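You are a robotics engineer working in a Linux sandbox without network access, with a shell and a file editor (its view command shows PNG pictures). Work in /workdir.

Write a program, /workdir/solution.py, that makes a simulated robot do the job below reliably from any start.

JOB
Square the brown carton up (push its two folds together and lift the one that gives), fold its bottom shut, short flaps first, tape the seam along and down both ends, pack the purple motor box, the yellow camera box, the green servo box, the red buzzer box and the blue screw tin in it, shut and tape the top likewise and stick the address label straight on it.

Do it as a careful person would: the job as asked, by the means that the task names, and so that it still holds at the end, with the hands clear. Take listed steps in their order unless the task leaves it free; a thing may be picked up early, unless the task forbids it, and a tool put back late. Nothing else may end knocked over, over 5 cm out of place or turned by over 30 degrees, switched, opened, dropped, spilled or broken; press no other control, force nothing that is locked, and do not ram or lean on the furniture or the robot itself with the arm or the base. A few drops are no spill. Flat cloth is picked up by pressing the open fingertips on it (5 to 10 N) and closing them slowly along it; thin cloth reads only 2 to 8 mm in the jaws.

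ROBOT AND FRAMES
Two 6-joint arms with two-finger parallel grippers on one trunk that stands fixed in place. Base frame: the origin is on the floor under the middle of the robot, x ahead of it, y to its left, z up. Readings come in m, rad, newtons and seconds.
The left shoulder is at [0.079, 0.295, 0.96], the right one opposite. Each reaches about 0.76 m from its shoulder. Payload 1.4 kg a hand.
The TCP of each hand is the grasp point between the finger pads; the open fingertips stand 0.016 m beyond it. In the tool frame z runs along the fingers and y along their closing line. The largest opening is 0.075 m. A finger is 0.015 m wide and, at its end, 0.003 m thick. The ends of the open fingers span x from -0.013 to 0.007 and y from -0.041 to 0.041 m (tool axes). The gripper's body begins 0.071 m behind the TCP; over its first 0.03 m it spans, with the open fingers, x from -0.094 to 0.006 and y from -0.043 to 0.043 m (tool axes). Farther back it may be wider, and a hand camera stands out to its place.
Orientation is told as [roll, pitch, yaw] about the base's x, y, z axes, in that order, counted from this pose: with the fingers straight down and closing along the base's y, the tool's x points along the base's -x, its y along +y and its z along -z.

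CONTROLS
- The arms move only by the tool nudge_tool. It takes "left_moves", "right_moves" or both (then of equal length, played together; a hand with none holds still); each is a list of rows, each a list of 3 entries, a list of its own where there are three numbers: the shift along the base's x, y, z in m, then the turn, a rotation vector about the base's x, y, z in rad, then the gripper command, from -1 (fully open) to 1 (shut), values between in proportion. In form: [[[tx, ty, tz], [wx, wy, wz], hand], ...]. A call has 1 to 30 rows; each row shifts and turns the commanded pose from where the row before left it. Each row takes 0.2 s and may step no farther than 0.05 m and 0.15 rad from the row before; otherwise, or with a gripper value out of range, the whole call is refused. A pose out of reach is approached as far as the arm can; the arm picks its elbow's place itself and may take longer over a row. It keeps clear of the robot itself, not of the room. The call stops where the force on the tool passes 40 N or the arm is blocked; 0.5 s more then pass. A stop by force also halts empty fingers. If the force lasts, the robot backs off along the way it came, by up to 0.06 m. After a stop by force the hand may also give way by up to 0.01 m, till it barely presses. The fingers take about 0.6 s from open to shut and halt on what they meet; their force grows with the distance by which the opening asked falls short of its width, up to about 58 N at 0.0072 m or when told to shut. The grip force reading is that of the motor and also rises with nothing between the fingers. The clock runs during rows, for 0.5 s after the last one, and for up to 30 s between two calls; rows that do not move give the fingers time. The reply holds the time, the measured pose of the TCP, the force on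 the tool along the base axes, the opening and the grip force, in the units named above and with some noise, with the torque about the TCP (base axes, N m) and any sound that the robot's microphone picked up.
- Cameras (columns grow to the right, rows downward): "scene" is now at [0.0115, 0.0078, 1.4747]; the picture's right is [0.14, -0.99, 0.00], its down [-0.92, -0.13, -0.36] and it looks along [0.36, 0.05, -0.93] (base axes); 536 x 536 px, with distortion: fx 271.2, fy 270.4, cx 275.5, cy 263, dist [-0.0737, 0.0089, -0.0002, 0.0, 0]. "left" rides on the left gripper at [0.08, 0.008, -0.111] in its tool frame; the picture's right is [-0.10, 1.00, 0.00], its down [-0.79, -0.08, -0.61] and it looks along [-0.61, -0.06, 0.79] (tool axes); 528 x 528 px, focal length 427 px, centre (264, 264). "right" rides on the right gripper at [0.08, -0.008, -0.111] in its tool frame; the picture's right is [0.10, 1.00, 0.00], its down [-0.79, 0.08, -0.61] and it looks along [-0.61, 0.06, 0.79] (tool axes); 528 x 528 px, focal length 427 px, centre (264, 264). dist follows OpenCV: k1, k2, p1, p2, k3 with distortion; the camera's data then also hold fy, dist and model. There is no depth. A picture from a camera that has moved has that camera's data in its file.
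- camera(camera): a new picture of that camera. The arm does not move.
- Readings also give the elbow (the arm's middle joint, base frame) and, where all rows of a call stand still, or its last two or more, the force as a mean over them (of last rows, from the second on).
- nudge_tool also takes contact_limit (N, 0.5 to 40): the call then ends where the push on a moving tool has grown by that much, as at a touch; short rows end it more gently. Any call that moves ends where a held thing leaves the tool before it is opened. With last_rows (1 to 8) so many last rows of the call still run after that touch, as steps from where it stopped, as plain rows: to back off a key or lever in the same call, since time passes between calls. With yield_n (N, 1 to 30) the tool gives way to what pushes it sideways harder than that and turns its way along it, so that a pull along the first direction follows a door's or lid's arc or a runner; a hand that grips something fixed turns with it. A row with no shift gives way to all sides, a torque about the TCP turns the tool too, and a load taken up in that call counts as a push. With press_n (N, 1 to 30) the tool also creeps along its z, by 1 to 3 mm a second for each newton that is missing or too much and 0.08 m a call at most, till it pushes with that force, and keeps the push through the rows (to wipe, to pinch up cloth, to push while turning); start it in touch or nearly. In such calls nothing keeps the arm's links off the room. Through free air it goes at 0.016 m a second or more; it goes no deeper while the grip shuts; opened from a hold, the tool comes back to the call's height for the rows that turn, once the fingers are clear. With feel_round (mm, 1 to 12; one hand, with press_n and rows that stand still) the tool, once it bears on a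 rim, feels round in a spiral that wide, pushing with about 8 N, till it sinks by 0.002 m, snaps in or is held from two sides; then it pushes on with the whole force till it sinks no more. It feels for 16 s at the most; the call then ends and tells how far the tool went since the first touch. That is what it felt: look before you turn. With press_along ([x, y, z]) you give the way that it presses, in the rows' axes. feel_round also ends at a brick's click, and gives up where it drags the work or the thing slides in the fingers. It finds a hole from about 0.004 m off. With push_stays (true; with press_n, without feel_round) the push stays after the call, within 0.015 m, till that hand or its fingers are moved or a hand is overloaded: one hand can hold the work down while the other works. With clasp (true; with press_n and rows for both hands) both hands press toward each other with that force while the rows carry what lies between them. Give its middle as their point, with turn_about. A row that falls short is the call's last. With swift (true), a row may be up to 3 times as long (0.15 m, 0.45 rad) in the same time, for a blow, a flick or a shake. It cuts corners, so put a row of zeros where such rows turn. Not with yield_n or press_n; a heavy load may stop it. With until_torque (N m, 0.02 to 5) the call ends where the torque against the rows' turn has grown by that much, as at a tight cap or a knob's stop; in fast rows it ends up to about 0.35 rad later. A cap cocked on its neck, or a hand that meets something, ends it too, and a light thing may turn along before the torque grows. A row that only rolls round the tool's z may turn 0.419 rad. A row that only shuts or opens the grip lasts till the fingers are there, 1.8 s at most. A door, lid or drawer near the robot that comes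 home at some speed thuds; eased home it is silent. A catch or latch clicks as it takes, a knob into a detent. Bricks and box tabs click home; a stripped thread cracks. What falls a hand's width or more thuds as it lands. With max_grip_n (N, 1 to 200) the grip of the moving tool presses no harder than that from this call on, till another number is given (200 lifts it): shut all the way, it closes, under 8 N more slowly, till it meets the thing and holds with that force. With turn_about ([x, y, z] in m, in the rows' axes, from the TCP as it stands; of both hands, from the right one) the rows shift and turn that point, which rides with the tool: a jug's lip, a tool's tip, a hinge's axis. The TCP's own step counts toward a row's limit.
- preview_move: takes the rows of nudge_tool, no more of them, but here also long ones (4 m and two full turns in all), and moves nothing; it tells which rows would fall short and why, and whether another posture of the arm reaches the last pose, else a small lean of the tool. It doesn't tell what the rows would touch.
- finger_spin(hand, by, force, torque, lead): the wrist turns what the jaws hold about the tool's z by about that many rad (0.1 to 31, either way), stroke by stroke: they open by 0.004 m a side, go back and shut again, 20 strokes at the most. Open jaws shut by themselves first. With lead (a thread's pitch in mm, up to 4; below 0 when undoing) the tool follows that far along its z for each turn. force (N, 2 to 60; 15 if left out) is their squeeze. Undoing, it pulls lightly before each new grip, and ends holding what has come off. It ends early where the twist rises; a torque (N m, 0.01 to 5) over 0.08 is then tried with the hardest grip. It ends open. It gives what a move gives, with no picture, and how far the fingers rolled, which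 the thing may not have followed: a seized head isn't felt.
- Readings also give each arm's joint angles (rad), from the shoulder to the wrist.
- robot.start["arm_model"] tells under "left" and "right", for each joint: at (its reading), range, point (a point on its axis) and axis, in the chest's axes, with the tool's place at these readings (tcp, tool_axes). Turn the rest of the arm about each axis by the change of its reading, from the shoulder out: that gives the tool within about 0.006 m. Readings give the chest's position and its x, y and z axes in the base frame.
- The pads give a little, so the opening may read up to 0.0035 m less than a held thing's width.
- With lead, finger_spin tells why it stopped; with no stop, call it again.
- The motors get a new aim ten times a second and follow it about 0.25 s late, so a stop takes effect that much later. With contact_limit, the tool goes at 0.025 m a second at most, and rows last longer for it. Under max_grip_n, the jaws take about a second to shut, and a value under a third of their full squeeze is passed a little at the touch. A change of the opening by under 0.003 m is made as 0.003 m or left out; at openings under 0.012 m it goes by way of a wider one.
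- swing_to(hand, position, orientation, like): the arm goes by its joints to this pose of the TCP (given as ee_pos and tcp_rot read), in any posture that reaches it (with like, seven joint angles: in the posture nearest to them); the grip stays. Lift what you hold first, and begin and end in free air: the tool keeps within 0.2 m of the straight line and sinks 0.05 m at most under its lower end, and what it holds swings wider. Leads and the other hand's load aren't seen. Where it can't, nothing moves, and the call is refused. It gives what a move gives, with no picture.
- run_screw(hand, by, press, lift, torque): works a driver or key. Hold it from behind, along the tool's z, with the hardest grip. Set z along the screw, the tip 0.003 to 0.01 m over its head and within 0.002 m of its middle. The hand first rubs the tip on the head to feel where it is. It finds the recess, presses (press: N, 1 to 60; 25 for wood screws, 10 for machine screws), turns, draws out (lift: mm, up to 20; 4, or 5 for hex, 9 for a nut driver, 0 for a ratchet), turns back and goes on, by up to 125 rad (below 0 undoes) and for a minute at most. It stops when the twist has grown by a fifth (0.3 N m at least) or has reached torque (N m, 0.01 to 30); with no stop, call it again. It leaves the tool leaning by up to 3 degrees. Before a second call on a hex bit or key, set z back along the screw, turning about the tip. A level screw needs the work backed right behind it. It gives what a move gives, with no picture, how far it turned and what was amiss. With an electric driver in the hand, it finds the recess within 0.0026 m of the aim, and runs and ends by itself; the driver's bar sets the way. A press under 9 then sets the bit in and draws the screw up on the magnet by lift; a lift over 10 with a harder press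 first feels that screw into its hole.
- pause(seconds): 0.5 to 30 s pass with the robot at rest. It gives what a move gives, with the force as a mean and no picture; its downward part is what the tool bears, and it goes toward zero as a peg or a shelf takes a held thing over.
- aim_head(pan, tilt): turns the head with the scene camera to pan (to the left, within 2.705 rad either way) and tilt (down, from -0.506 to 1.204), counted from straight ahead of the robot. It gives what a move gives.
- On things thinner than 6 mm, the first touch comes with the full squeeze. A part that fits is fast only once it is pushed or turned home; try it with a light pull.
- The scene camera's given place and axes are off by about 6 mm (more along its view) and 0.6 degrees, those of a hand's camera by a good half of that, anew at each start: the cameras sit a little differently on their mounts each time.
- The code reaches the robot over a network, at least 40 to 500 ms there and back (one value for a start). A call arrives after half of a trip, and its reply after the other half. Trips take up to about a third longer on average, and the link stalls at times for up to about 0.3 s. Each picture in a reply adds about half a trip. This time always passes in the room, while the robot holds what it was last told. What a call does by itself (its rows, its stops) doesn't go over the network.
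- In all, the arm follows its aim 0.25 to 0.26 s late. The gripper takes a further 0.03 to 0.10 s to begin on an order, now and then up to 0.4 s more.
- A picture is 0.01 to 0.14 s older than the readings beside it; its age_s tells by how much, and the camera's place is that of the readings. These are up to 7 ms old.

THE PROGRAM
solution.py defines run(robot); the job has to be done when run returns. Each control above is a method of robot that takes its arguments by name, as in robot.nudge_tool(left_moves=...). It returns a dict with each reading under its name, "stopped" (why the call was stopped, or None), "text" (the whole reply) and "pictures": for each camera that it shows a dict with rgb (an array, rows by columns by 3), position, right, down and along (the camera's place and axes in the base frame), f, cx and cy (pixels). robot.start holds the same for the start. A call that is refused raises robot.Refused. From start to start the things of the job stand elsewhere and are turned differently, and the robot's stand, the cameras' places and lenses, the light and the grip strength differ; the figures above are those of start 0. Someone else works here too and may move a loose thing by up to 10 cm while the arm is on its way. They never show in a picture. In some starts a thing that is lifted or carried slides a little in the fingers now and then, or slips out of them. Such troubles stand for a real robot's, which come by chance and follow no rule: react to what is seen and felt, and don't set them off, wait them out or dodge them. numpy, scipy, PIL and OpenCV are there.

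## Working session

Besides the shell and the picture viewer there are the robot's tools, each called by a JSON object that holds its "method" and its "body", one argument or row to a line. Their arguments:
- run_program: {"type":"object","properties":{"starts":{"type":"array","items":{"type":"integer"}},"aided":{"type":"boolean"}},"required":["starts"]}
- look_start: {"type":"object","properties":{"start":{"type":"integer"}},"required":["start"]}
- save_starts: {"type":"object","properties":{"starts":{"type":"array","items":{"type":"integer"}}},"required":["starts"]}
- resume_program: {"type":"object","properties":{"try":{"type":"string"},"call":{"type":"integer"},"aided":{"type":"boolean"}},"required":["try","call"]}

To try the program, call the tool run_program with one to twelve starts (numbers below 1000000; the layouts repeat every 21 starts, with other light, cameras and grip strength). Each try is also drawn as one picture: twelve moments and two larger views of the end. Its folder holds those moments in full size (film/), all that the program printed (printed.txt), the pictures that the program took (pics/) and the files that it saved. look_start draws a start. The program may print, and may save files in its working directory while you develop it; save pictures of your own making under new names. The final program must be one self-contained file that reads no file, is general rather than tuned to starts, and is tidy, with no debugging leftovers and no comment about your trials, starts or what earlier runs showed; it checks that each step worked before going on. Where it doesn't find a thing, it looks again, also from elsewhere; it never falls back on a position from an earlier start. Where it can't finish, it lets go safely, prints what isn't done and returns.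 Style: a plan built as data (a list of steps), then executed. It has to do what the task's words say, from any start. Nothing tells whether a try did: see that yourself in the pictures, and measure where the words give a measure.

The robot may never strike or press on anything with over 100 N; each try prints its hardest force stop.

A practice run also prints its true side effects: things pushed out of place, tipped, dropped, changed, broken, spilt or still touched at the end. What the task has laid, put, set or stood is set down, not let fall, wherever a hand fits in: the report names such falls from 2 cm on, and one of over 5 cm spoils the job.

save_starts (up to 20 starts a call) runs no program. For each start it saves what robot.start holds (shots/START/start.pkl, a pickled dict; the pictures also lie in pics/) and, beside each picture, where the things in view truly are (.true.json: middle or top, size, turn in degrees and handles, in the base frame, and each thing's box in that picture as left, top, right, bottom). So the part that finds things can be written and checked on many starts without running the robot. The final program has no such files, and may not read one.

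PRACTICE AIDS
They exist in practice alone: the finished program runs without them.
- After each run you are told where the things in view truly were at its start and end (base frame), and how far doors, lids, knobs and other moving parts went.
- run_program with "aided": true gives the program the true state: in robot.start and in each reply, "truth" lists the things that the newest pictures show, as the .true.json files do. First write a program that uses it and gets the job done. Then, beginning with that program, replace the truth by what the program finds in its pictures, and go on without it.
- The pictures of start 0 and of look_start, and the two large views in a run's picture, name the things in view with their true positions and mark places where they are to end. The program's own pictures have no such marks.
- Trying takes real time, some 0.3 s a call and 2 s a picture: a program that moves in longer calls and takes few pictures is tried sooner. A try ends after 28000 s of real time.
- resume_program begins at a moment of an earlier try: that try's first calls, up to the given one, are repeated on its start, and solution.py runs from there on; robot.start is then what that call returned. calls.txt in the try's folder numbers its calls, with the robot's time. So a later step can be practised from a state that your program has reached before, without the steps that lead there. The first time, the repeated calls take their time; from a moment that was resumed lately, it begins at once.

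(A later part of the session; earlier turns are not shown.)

{"method": "resume_program", "body": {
  "try": "087_start1",
  "call": 46,
  "aided": true
}}

```text
start 1: the program ran to its end; ended at 781 s after 372 calls; force stops 0; side effects: none; picture: runs/090_start1/film.png
truly, at the start (base frame, m): brown carton middle [0.515, 0.135, 0.742], turned -90.0 degrees; purple motor box middle [0.43, 0.392, 0.764], turned 102.0 degrees; brown carton inside top [0.475, 0.135, 0.818], turned -90.0 degrees; yellow camera box middle [0.485, -0.185, 0.758], turned -88.0 degrees; green servo box middle [0.415, -0.188, 0.757], turned -86.0 degrees; red buzzer box middle [0.46, 0.448, 0.753], turned 3.0 degrees; blue screw tin middle [0.606, -0.158, 0.756], turned -83.0 degrees; address label middle [0.545, 0.345, 0.815], turned -90.0 degrees; red tape gun middle [0.564, -0.301, 0.769], turned 2.0 degrees; label feeder middle [0.571, 0.345, 0.777], turned -90.0 degrees; brown carton left bottom flap middle [0.435, 0.17, 0.748], turned to 0.0 degrees (shut 90.0, open 0.0)
truly, at the end (base frame, m): brown carton middle [0.396, 0.148, 0.861], turned -103.0 degrees; purple motor box middle [0.43, 0.392, 0.764], turned 102.0 degrees; brown carton inside top [0.471, 0.131, 0.901], turned -103.0 degrees; yellow camera box middle [0.479, -0.244, 0.758], turned -89.0 degrees; green servo box middle [0.415, -0.188, 0.757], turned -86.0 degrees; red buzzer box middle [0.46, 0.448, 0.753], turned 3.0 degrees; blue screw tin middle [0.606, -0.158, 0.756], turned -83.0 degrees; address label middle [0.545, 0.345, 0.815], turned -90.0 degrees; brown carton front bottom flap middle [0.396, 0.149, 0.945], turned to -1.0 degrees (shut 90.0, open 0.0); brown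 carton left bottom flap middle [0.487, 0.207, 0.881], turned to 126.5 degrees (shut 90.0, open 0.0); label feeder middle [0.571, 0.345, 0.777], turned -90.0 degrees; brown carton back bottom flap middle [0.548, 0.106, 0.945], turned to -5.6 degrees (shut 90.0, open 0.0); brown carton front top flap middle [0.397, 0.148, 0.778], turned to 1.3 degrees (shut 90.0, open 0.0); red tape gun middle [0.564, -0.301, 0.769], turned 2.0 degrees; brown carton right bottom flap middle [0.445, 0.019, 0.941], turned to 0.9 degrees (shut 90.0, open 0.0); brown carton back wall middle [0.544, 0.106, 0.861], turned to 93.2 degrees (shut 90.0, open 0.0)
truly, parts that move: brown carton left bottom flap turns from 90 (shut) to 0 (open) degrees: 0 at the start, 0 to 172 on the way, 126.5 at the end; brown carton front bottom flap turns from 90 (shut) to 0 (open) degrees: 0 at the start, -8.8 to 1 on the way, -1 at the end; brown carton left wall turns from 90 (shut) to 0 (open) degrees: 2 at the start, 2 to 126.2 on the way, 86.8 at the end; brown carton right wall turns from 90 (shut) to 0 (open) degrees: 2 at the start, 2 to 126.2 on the way, 86.8 at the end; brown carton right top flap turns from 90 (shut) to 0 (open) degrees: -0 at the start, -0 to -0 on the way, -0 at the end; brown carton right bottom flap turns from 90 (shut) to 0 (open) degrees: -0 at the start, -0 to 3.9 on the way, 0.9 at the end; brown carton back wall turns from 90 (shut) to 0 (open) degrees: 178 at the start, 53.8 to 178 on the way, 93.2 at the end; brown carton back top flap turns from 90 (shut) to 0 (open) degrees: 0 at the start, 0 to 0.7 on the way, 0.1 at the end
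tom up: mine 0.470,0.035,91 sk101 fl[-1  4 -2 -6] | true 0.466,0.027,0.861,87 up-1.00 LT1 RW77 LW77 LB15 RB1 FB-1
   see 150 mine 0.470,0.035,91 sk101 fl[-1  6 -2 -6] | true 0.466,0.027,0.861,87 up-1.00 LT1 RW77 LW77 LB15 RB1 FB-1
   see 162 mine 0.454,0.031,91 sk103 fl[-8 11 -1 -3] | true 0.453,0.028,0.861,87 up-1.00 LT1 RW77 LW77 LB10 RB1 FB-1
[3] c162 361s cpu2 slide it in front of t: mine 0.454,0.031,91 sk103 fl[-8 11 -1 -3] | true 0.453,0.028,0.861,87 up-1.00 LT1 RW77 LW77 LB10 RB1 FB-1
   see 163 mine 0.454,0.031,91 sk103 fl[-8 11 -1 -3] | true 0.453,0.028,0.861,87 up-1.00 LT1 RW77 LW77 LB10 RB1 FB-1
   see 190 mine 0.440,0.047,82 sk94 fl[-7 23 -2  2] | true 0.439,0.043,0.861,80 up-1.00 LT1 RW87 LW87 LB121 FB-1 RB1
   see 217 mine 0.446,0.060,81 sk94 fl[-7 23 -1  2] | true 0.445,0.056,0.861,80 up-1.00 LT1 RW87 LW87 LB130 FB-1 RB1
   see 244 mine 0.451,0.070,82 sk94 fl[-7 26 -1  2] | true 0.450,0.065,0.862,80 up-1.00 LT1 LW87 LB131 FB-1 RB1 BB-6
   T 244 a short flap does not stay shut ['fold_bottom_short_flaps:1699']
fold the bottom's short flaps: a short flap does not stay shut
   see 249 mine 0.451,0.070,82 sk94 fl[-7 23 -1  2] | true 0.450,0.065,0.862,80 up-1.00 LT1 LW87 LB131 FB-1 RB1 BB-6
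   see 276 mine 0.454,0.080,82 sk94 fl[-6 27 -2  2] | true 0.453,0.075,0.862,80 up-1.00 LT1 LW87 LB129 FB-1 RB1 BB-6
   see 303 mine 0.456,0.089,81 sk94 fl[-6 26 -2  2] | true 0.454,0.084,0.861,79 up-1.00 LT1 FT1 LW87 LB132 FB-1 BB-6
   see 330 mine 0.459,0.099,80 sk94 fl[-6 29 -2  2] | true 0.457,0.094,0.861,78 up-1.00 LT1 FT1 LW86 FB-1 LB132 BB-6
   T 330 a short flap does not stay shut ['fold_bottom_short_flaps:1699']
fold the bottom's short flaps: a short flap does not stay shut
   see 335 mine 0.459,0.099,80 sk94 fl[-6 27 -1  2] | true 0.457,0.094,0.861,78 up-1.00 LT1 FT1 LW86 FB-1 LB132 BB-6
   see 362 mine 0.463,0.110,79 sk94 fl[-6 31 -2  1] | true 0.461,0.105,0.861,77 up-1.00 LT1 FT2 LW87 FB-1 LB131 BB-6
   see 389 mine 0.468,0.120,79 sk94 fl[-6 29 -2  1] | true 0.466,0.116,0.861,76 up-1.00 LT1 FT1 LW87 FB-1 LB129 BB-6
   see 416 mine 0.471,0.133,78 sk94 fl[-6 33 -2  1] | true 0.469,0.128,0.861,76 up-1.00 LT1 FT1 LW87 FB-1 LB126 BB-6
   T 416 a short flap does not stay shut ['fold_bottom_short_flaps:1699']
fold the bottom's short flaps: a short flap does not stay shut
[4] c418 780s cpu8 fold the bottom's shor: mine 0.471,0.133,78 sk94 fl[-6 33 -2  1] | true 0.469,0.128,0.861,76 up-1.00 LT1 FT1 LW87 FB-1 LB126 BB-6
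FAILED a short flap does not stay shut
```

```bash
cd /workdir; ls; wc -l src/*.py
```

```text
__pycache__
ba.py
build.py
cal0.py
collect.py
dry.py
dv.py
ed.py
kin0.py
last.sh
lay.py
lib.py
mods.py
mont.py
ov.py
pics
plan.py
pnp.py
prim.py
pv.py
runs
see.py
shots
solution.py
src
start0
t1.py
t10.py
t11.py
t12.py
t13.py
t14.py
t15.py
t16.py
t17.py
t18.py
t19.py
t2.py
t20.py
t21.py
t22.py
t23.py
t24.py
t25.py
t26.py
t27.py
t28.py
t29.py
t3.py
t30.py
t31.py
t32.py
t33.py
t34.py
t35.py
t36.py
t37.py
t4.py
t40.py
t41.py
t5.py
t6.py
t7.py
t8.py
t9.py
tail.py
v
x.py
   162 src/a_geometry.py
   219 src/b_arms.py
   142 src/c_rig.py
   231 src/d_pictures.py
   217 src/e_things.py
   120 src/f_world.py
   263 src/g_cell.py
   217 src/h_opening.py
   258 src/i_folding.py
   189 src/j_packing.py
   324 src/k_taping.py
    87 src/l_label.py
    77 src/y_plan.py
  2506 total
```

```bash
cd /workdir; cat src/a_*.py src/b_*.py src/c_*.py
```

```text
"""Square up, tape, pack, shut and label a carton with two arms.

The program first calibrates arms and cameras against the things on the table, then works through PLAN (at the end
of the file). Things are found by fitting their outlines in the pictures, hand poses are picked by a search over
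reach and clearance, and every step is checked before the next one begins.

Lengths are in m, angles of things in degrees, joint angles in rad. A pose is (position, rotation matrix); a
waypoint may carry the opening of the jaws as a third entry.
"""
import copy
import functools
import itertools
from collections import namedtuple

import cv2
import numpy as np
from scipy.spatial.transform import Rotation

X, Y, Z = np.eye(3)
TABLE = 0.74
SIDE = {'left': 1, 'right': -1}
OTHER = {'left': 'right', 'right': 'left'}

Box = namedtuple('Box', 'centre axes half')


class Trouble(Exception):
    """A step did not work out."""


def require(condition, message):
    if not condition:
        raise Trouble(message)


# ---------------------------------------------------------------------------------------------------------------------
# Geometry (all functions take stacks of vectors and matrices as well)
# ---------------------------------------------------------------------------------------------------------------------

def vec(*parts):
    return np.array(parts, float)


def norm(v):
    return np.linalg.norm(v, axis=-1)


def unit(v):
    v = np.asarray(v, float)
    return v / norm(v)[..., None]


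def level(v, z=0.0):
    """The same place at another height."""
    return v * vec(1, 1, 0) + Z * z


def sin(degrees):
    return np.sin(np.radians(degrees))


def cos(degrees):
    return np.cos(np.radians(degrees))


def tan(degrees):
    return np.tan(np.radians(degrees))


def wrap(degrees, period=360):
    return (degrees + period / 2) % period - period / 2


def times(amounts, direction):
    return np.asarray(amounts, float)[..., None] * direction


def heading(degrees):
    return times(cos(degrees), X) + times(sin(degrees), Y)


def bearing(v):
    return np.degrees(np.arctan2(v[..., 1], v[..., 0]))


def spin(rotvec):
    rotvec = np.asarray(rotvec, float)
    return Rotation.from_rotvec(rotvec.reshape(-1, 3)).as_matrix().reshape(rotvec.shape + (3,))


def unspin(R):
    return Rotation.from_matrix(R).as_rotvec()


def about(axis, degrees):
    return spin(times(np.radians(degrees), axis))


def axial(index, radians):
    """Rotation about the x, y or z axis."""
    i, j = (index + 1) % 3, (index + 2) % 3
    R = np.zeros(np.shape(radians) + (3, 3))
    R[..., index, index] = 1
    R[..., i, i] = R[..., j, j] = np.cos(radians)
    R[..., j, i] = np.sin(radians)
    R[..., i, j] = -R[..., j, i]
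    return R


def yawed(degrees):
    return axial(2, np.radians(degrees))


def apply(R, v):
    return (R @ np.asarray(v, float)[..., None])[..., 0]


def tool(z, x):
    """Tool axes with the fingers along z and the camera side towards x."""
    z, x = np.broadcast_arrays(unit(z), x)
    x = unit(x - times((x * z).sum(-1), z))
    return np.stack([x, np.cross(z, x), z], -1)


def leaning(direction, degrees):
    """Downwards, tipped towards a level direction."""
    return times(tan(degrees), direction) - Z


def at(point, R, spot):
    """The pose that brings a spot of the tool to a point."""
    return point - apply(R, spot), R


def shifted(pose, shift):
    return (pose[0] + shift,) + tuple(pose[1:])


def grid(*ranges):
    """All combinations of the ranges, as one array for each."""
    return np.array(list(itertools.product(*ranges)), float).T


def options(*ranges):
    """The same as columns, to be broadcast against the waypoints of a move."""
    return grid(*ranges)[..., None]


def joined(*ball_sets):
    """Several sets of balls (centres, radii) as one."""
    return (np.concatenate([centres.reshape(-1, 3) for centres, _ in ball_sets]),
            np.concatenate([np.broadcast_to(radii, centres.shape[:-1]).ravel() for centres, radii in ball_sets]))


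def box_gaps(centres, radii, boxes):
    """Least distance of a set of balls (..., balls, 3) from each box."""
    gaps = []
    for centre, axes, half in boxes:
        d = np.abs((centres - centre) @ axes) - half
        gaps.append((norm(np.maximum(d, 0)) + np.minimum(d.max(-1), 0) - radii).min(-1))
    return np.stack(gaps, -1)


# ---------------------------------------------------------------------------------------------------------------------
# The arms: kinematics with their errors, a ball model for clearances, and routes
# ---------------------------------------------------------------------------------------------------------------------

DOWN = np.diag([-1.0, 1.0, -1.0])
FLANGE = np.array([[0, 0, 1.0], [0, 1, 0], [-1, 0, 0]])
JOINT_LOW = vec(-2.583, -1.536, 0.035, -1.536, 0.035, -2.059)
JOINT_HIGH = vec(3.019, 2.059, 3.054, 1.536, 3.107, 2.059)
JOINT_LEVER = vec(0.45, 0.4, 0.35, 0.25, 0.2, 0.12)
JOINT_GIVE = 1 / vec(400, 700, 340, 11, 11.5, 12)       # rad per N m that a joint trails its command
JOINT_SAG = vec(0, 0.75, 0.6, 7, 6, 0) / 1000           # rad per N m that the readings do not show
JOINT_PLAY = vec(0, 0, 0, 2.2, 2.2, 0) / 1000
UPPER_ARM, FOREARM, FOREARM_BEND = 0.264, np.hypot(0.245, 0.06), np.arctan2(0.06, 0.245)
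LINK_WEIGHTS = 9.81 * vec(1.2, 0.9, 0.4, 0.4, 0.7)
OPEN = 0.075
TIP = vec(-0.003, 0, 0.016)                             # middle of the shut fingers' end


def hand_balls(opening):
    """Rows of (x, y, z, radius) in the tool frame."""
    balls = []
    profile = ((0.012, -0.009, 0.003), (0, -0.018, 0.005), (-0.015, -0.032, 0.007), (-0.03, -0.046, 0.008),
               (-0.045, -0.062, 0.009), (-0.062, -0.083, 0.011))
    for side, (z, back, r) in itertools.product((-1, 1), profile):
        for x in np.linspace(back, 0.006 - r, 2 + int(-back / 0.025)):
            balls.append((x, side * (opening / 2 + 0.9 * r), z, r + 0.001))
    balls += [(x, y, -0.086, 0.016) for x in (-0.079, -0.044, -0.009) for y in (-0.028, 0, 0.028)]
    balls += [(-0.044, 0, z, 0.031) for z in (-0.12, -0.15, -0.18)]
    balls += [(x, 0, -0.128, 0.007) for x in (0, 0.02, 0.04, 0.06)] + [(0.088, 0, -0.122, 0.021)]
    return np.array(balls)


class Arm:
    """One arm. Its errors are: shift and turn of its foot, joint offsets, extra sag, and its camera's mount."""

    USUAL_ERRORS = np.r_[4, 1, -2, 0, -8, np.zeros(19)] / 1000
    ERROR_SPREAD = vec(10, 3, 3, 4, 8, 4, 10, 10, 10, 35, 25, 40, 0.01, 0.5, 1, 2, 3, 0.01, 2, 2, 5, 5, 5, 5) / 1000

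    def __init__(self, name):
        self.name, self.side = name, SIDE[name]
        self.home = vec(0.06, 0.3 * self.side, 0.96)
        self.payload = (0.0, np.zeros(3))               # weight in N and its place in the tool frame
        self.set_errors(np.zeros(24))

    def set_errors(self, errors):
        self.errors = errors
        self.foot, self.stand = self.home + errors[:3], spin(errors[3:6])
        self.offsets, self.sag, self.mount = errors[6:12], JOINT_SAG + errors[12:18], errors[18:]

    def joints(self, p, R):
        """Joint angles for a pose; NaN where it is out of reach."""
        p, R = (p - self.foot) @ self.stand, self.stand.T @ R
        wrist = p - 0.1663 * R[..., 2] - 0.044 * R[..., 0]
        azimuth = np.arctan2(wrist[..., 1], wrist[..., 0])
        M = axial(2, -azimuth) @ R @ FLANGE.T
        pitch, roll = np.arctan2(-M[..., 2, 0], M[..., 0, 0]), np.arctan2(-M[..., 1, 2], M[..., 1, 1])
        yaw = np.arcsin(np.clip(M[..., 1, 0], -1, 1))
        r = norm(wrist[..., :2]) - 0.02 - 0.074 * np.cos(pitch)
        z = wrist[..., 2] + 0.074 * np.sin(pitch)
        c = (r * r + z * z - UPPER_ARM ** 2 - FOREARM ** 2) / (2 * UPPER_ARM * FOREARM)
        bend = np.arccos(np.where(np.abs(c) <= 1, c, np.nan))
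        lift = np.arctan2(r, z) - np.arctan2(FOREARM * np.sin(bend), UPPER_ARM + FOREARM * np.cos(bend))
        elbow = bend + FOREARM_BEND
        return np.stack([-self.side * azimuth, lift, elbow, pitch - lift - elbow + np.pi / 2,
                         np.pi / 2 + self.side * yaw, -self.side * roll], -1)

    def chain(self, q):
        """A point on each joint axis, the axes, and the tool's pose."""
        s = self.side
        R1 = self.stand @ axial(2, -s * q[..., 0])
        R2 = R1 @ axial(1, q[..., 1])
        R3 = R2 @ axial(1, q[..., 2] - np.pi / 2)
        R4 = R3 @ axial(1, q[..., 3])
        R6 = R4 @ axial(2, s * (q[..., 4] - np.pi / 2)) @ axial(0, -s * q[..., 5])
        shoulder = self.foot + 0.02 * R1[..., 0]
        elbow = shoulder + UPPER_ARM * R2[..., 2]
        wrist = elbow + R3 @ vec(0.245, 0, 0.06)
        knuckle = wrist + 0.074 * R4[..., 0]
        points = np.stack([0 * shoulder + self.foot, shoulder, elbow, wrist, knuckle, knuckle], -2)
        axes = np.stack([-s * R1[..., 2], R1[..., 1], R1[..., 1], R1[..., 1], s * R4[..., 2], -s * R6[..., 0]], -2)
        return points, axes, knuckle + R6 @ vec(0.1663, 0, -0.044), R6 @ FLANGE

    def pose(self, q):
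        return self.chain(q)[2:]

    @staticmethod
    def margin(q):
        """How far (rad) a posture is from the nearest joint limit or from the stretched elbow."""
        room = np.minimum(np.minimum(q - JOINT_LOW, JOINT_HIGH - q).min(-1), q[..., 2] - FOREARM_BEND - 0.2)
        return np.nan_to_num(room, nan=-9.0)

    def reach(self, pose):
        return self.margin(self.joints(*pose[:2]))

    def torques(self, q, spot, force):
        """Joint torques from a force on a spot of the tool."""
        points, axes, p, R = self.chain(q)
        return (np.cross(p + R @ spot - points, force) * axes).sum(-1)

    def slack(self, q):
        """True joint angles minus their readings."""
        points, axes, p, R = self.chain(q)
        places = np.array([points[1:3].mean(0), points[2:4].mean(0), points[3], points[4],
                           p + R @ vec(-0.044, 0, -0.12), p + R @ self.payload[1]])
        weights = times(np.r_[LINK_WEIGHTS, self.payload[0]], -Z)
        moments = np.cross(places - points[:, None], weights)
        load = (np.einsum('jlk,jk->jl', moments, axes) * np.triu(np.ones((6, 6)), -1)).sum(1)
        return self.offsets + self.sag * load + JOINT_PLAY * np.tanh(load / 0.05)

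    def carried(self, pose, q, change):
        """Where a pose that rides with the tool goes when the joints change."""
        (p0, R0), (p1, R1) = self.pose(q), self.pose(q + change)
        D = R1 @ R0.T
        return p1 + D @ (pose[0] - p0), D @ pose[1]

    def true_pose(self, reading, q, noise=0.0):
        placed = self.foot + self.stand @ (reading[0] - self.home), self.stand @ reading[1]
        return self.carried(placed, q, self.slack(q) + noise)

    def reading_for(self, pose, q):
        p, R = self.carried(pose, q, -self.slack(q))
        return self.home + (p - self.foot) @ self.stand, self.stand.T @ R

    def pressing(self, pose, force, spot=TIP):
        """The command under which the tool rests at a pose while the world pushes a spot of it with a force."""
        q = self.joints(*pose[:2])
        require(np.isfinite(q).all(), 'a pose is out of reach')
        return self.pose(q - JOINT_GIVE * self.torques(q, spot, force)) + tuple(pose[2:])

    def balls(self, q, hand):
        """Centres and radii of balls that cover the arm and the given balls of the hand."""
        points, axes, p, R = self.chain(q)
        shoulder, elbow, wrist, knuckle = (points[..., i, :] for i in range(1, 5))
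        crook = elbow + 0.052 * (wrist - elbow) + 0.212 * np.cross(wrist - elbow, axes[..., 2, :])
        arm = [shoulder + (elbow - shoulder) * u for u in (0.4, 0.7, 1)]
        arm += [crook + (wrist - crook) * u for u in np.linspace(0, 1, 5)]
        arm += [knuckle, knuckle + 0.055 * self.side * axes[..., 4, :]]
        centres = np.concatenate([np.stack(arm, -2), p[..., None, :] + hand[:, :3] @ np.swapaxes(R, -1, -2)], -2)
        return centres, np.r_[[0.042] * 3, [0.036] * 7, hand[:, 3]]

    def hide_in(self, picture, q, opening):
        """Marks the part of a picture that the arm covers."""
        hand = hand_balls(opening)
        centres, radii = self.balls(q, hand)
        x, y, z = np.pad(hand[:, :3], ((10, 0), (0, 0)), constant_values=np.nan).T
        parts = [(z > -0.07) & (y > 0), (z > -0.07) & (y < 0), (z < -0.05) & (z > -0.1)]
        if picture.name != self.name:
            parts += [slice(0, 3), slice(2, 4), slice(3, 8), slice(7, 10), (z < -0.07) & (x < 0),
                      (z < -0.1) & (x >= 0), np.r_[8, 9, np.flatnonzero(z < -0.14)]]
        for part in parts:
            picture.hide(centres[part], radii[part] + (0.003 if picture.name == self.name else 0.007))

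    def gaps(self, q, hand, boxes, other=None):
        """Clearance from each box and, last, from the balls of the other arm."""
        centres, radii = self.balls(q, hand)
        gaps = box_gaps(centres, radii, boxes)
        if other is None:
            return gaps
        squares = (centres ** 2).sum(-1)[..., None] + (other[0] ** 2).sum(-1) - 2 * centres @ other[0].T
        apart = (np.sqrt(np.maximum(squares, 0)) - radii[:, None] - other[1]).min((-1, -2)) - 0.015
        return np.concatenate([gaps, apart[..., None]], -1)

    def route(self, start, goal, hand, boxes, other):
        """Postures that lead from start to goal past all obstacles (two random trees, then short cuts)."""
        need = np.minimum(0.03, self.gaps(np.array([start, goal]), hand, boxes, other).min(0) - 0.004)
        rng = np.random.default_rng(0)

        def free(a, b):
            between = np.linspace(a, b, 2 + int(norm((a - b) * JOINT_LEVER) / 0.012))
            return (self.gaps(between, hand, boxes, other) >= need).all()

        def grow(tree, target, stride):
            branch = tree[np.argmin(norm((np.array([b[-1] for b in tree]) - target) * JOINT_LEVER))]
            way = target - branch[-1]
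            end = branch[-1] + way * min(1, stride / max(norm(way * JOINT_LEVER), 1e-9))
            if free(branch[-1], end):
                tree.append(branch + [end])
                return True
            return False

        low = np.maximum(JOINT_LOW + 0.08, np.minimum(start, goal) - 0.7)
        high = np.minimum(JOINT_HIGH - 0.04, np.maximum(start, goal) + 0.7)
        low[2] = max(low[2], FOREARM_BEND + 0.25)
        if free(start, goal):
            return [start, goal]
        trees = [[start]], [[goal]]
        for i in range(4000):
            one, two = trees[i % 2], trees[1 - i % 2]
            if grow(one, rng.uniform(low, high), rng.choice([0.02, 0.05, 0.12])) and grow(two, one[-1][-1], 9):
                break
        else:
            raise Trouble(f'the {self.name} arm has no free way')
        path = trees[0][-1] + trees[1][-1][-2::-1]
        for _ in range(80):
            i, j = sorted(rng.integers(0, len(path) - 1, 2))
            a, b = (path[k] + (path[k + 1] - path[k]) * rng.random() for k in (i, j))
            if i < j and free(a, b):
                path = path[:i + 1] + [a, b] + path[j + 1:]
        i = 0
        while i < len(path) - 2:
            if free(path[i], path[i + 2]):
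                del path[i + 1]
            else:
                i += 1
        return path

    def poses_along(self, path, step):
        """Tool poses along a path of postures, close enough to follow it."""
        poses = []
        for a, b in zip(path, path[1:]):
            for count in itertools.count(2):
                p, R = self.pose(np.linspace(a, b, count))
                turns = unspin(R[1:] @ np.swapaxes(R[:-1], 1, 2))
                if norm(np.diff(p, axis=0)).max() <= step and norm(turns).max() <= 0.11:
                    break
            poses += list(zip(p[1:], R[1:]))
        return poses


# ---------------------------------------------------------------------------------------------------------------------
# The robot: moves and pictures in the calibrated frame
# ---------------------------------------------------------------------------------------------------------------------

class Rig:
    """Sends moves to the robot and keeps track of what each hand was last told."""

    def __init__(self, robot):
        self.robot, self.reply, self.sounds = robot, dict(robot.start), []
        self.arms = {hand: Arm(hand) for hand in SIDE}
        self.head_mount = np.zeros(6)
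        self.width = {hand: self.opening(hand) for hand in SIDE}
        self.aim, self.order, self.eye = {}, {}, {}
        for hand in SIDE:
            self.take_over(hand)
            (p, R), camera = self.read_pose(hand), Picture(hand, robot.start['pictures'][hand], None)
            self.eye[hand] = (camera.p - p) @ R, R.T @ camera.R

    def call(self, control, **arguments):
        reply = getattr(self.robot, control)(**arguments)
        self.reply.update(reply)
        self.sounds += [str(value) for key, value in reply.items() if 'heard' in key]
        return reply

    def opening(self, hand):
        return self.reply[hand + '_opening']

    def read_joints(self, hand):
        return np.delete(self.reply[hand + '_joint angles'], 2)

    def read_pose(self, hand):
        turn = Rotation.from_euler('xyz', self.reply[hand + '_tcp_rot']).as_matrix()
        return np.array(self.reply[hand + '_ee_pos']), turn @ DOWN

    def joints(self, hand):
        return self.read_joints(hand) + self.arms[hand].slack(self.read_joints(hand))

    def pose(self, hand):
        return self.arms[hand].true_pose(self.read_pose(hand), self.read_joints(hand))

    def place_of(self, hand, spot=TIP):
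        p, R = self.pose(hand)
        return p + R @ spot

    def take_over(self, hand):
        """After a stop the command is where the hand stands."""
        self.aim[hand], self.order[hand] = self.pose(hand), self.read_pose(hand)

    def renew_aim(self, hand):
        """After a change to the arm's model the same order means another aim."""
        self.aim[hand] = self.arms[hand].true_pose(self.order[hand], self.read_joints(hand))

    def picture(self, name):
        data = self.call('camera', camera=name)['pictures'][name]
        picture = self.placed(Picture(name, data, None if name == 'scene' else self.read_joints(name)))
        for hand, arm in self.arms.items():
            arm.hide_in(picture, self.joints(hand), self.opening(hand))
        return picture

    def placed(self, picture, noise=0.0):
        """Gives a picture the true place of its camera."""
        (p, R), mount = picture.reading, self.head_mount
        if picture.name != 'scene':
            arm = self.arms[picture.name]
            (p, R), mount = arm.true_pose((p, R), picture.joints, noise), arm.mount
        picture.p, picture.R = p + R @ mount[:3], R @ spin(mount[3:])
        return picture

    def track(self, ways, step, turn):
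        """Cuts the hands' lists of waypoints into equally many short steps."""
        now = {hand: self.aim[hand] + (self.width[hand],) for hand in ways}
        track = {hand: [] for hand in ways}
        for i in range(max(map(len, ways.values()))):
            legs = {}
            for hand, way in ways.items():
                goal, (p, R, width) = way[min(i, len(way) - 1)], now[hand]
                require(np.isfinite(goal[0]).all(), 'a pose is out of reach')
                legs[hand] = goal[0] - p, unspin(goal[1] @ R.T), goal[2] if len(goal) > 2 else width
            count = int(max(max(norm(d) / step, norm(w) / turn) for d, w, _ in legs.values()) - 1e-6) + 1
            for hand, (d, w, width) in legs.items():
                for _ in range(count):
                    now[hand] = now[hand][0] + d / count, spin(w / count) @ now[hand][1], width
                    track[hand].append(now[hand])
        return track

    def move(self, ways, step=0.035, turn=0.12, hold=0, **options):
        """Moves one or both hands along straight lines through waypoints. Returns why it stopped short, if it did."""
        track = self.track({hand: way if isinstance(way, list) else [way] for hand, way in ways.items()}, step, turn)
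        rows, orders = {hand: [] for hand in ways}, {hand: [] for hand in ways}
        for hand, arm in ((hand, self.arms[hand]) for hand in ways):
            track[hand] += track[hand][-1:] * hold
            last, order = self.aim[hand], self.order[hand]
            for goal in track[hand]:
                new = order
                if norm(goal[0] - last[0]) + np.abs(goal[1] - last[1]).max() > 1e-7:
                    q = arm.joints(*goal[:2])
                    new = arm.reading_for(goal, q if np.isfinite(q).all() else self.joints(hand))
                rows[hand].append([(new[0] - order[0]).tolist(), unspin(new[1] @ order[1].T).round(9).tolist(),
                                   float(np.clip(1 - 2 * goal[2] / OPEN, -1, 1))])
                orders[hand].append(new)
                last, order = goal, new
        count = len(next(iter(rows.values())))
        for first in range(0, count, 30):
            end = min(first + 30, count)
            reply = self.call('nudge_tool', **{hand + '_moves': rows[hand][first:end] for hand in ways}, **options)
            short = any('out of reach' in key for key in reply)
            for hand in ways:
                self.aim[hand], self.width[hand] = track[hand][end - 1][:2], track[hand][end - 1][2]
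                self.order[hand] = orders[hand][end - 1]
                if reply['stopped'] or short:
                    self.take_over(hand)
            if reply['stopped'] or short:
                return reply['stopped'] or 'out of reach'
        return None

    def nudge(self, hand, shift, **options):
        return self.move({hand: shifted(self.aim[hand], shift)}, **options)

    def jaws(self, hand, width, **options):
        self.move({hand: self.aim[hand] + (width,)}, hold=3, **options)
        return self.opening(hand)


class Servo:
    """Moves hands in short calls and learns from each by how much the soft joints leave them behind."""

    def __init__(self, rig, limit=0.025):
        self.rig, self.limit = rig, limit
        self.lead = {hand: np.zeros(3) for hand in SIDE}
        self.miss = {hand: np.zeros(3) for hand in SIDE}

    def go(self, goals, step=0.008, **options):
        stopped = self.rig.move({hand: shifted(goal, self.lead[hand]) for hand, goal in goals.items()}, step, **options)
        for hand, goal in goals.items():
            self.miss[hand] = self.rig.pose(hand)[0] - goal[0]
            self.lead[hand] = np.clip(self.lead[hand] - 0.8 * self.miss[hand], -self.limit, self.limit)
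        return stopped

    def worst(self):
        return max(norm(miss) for miss in self.miss.values())
```

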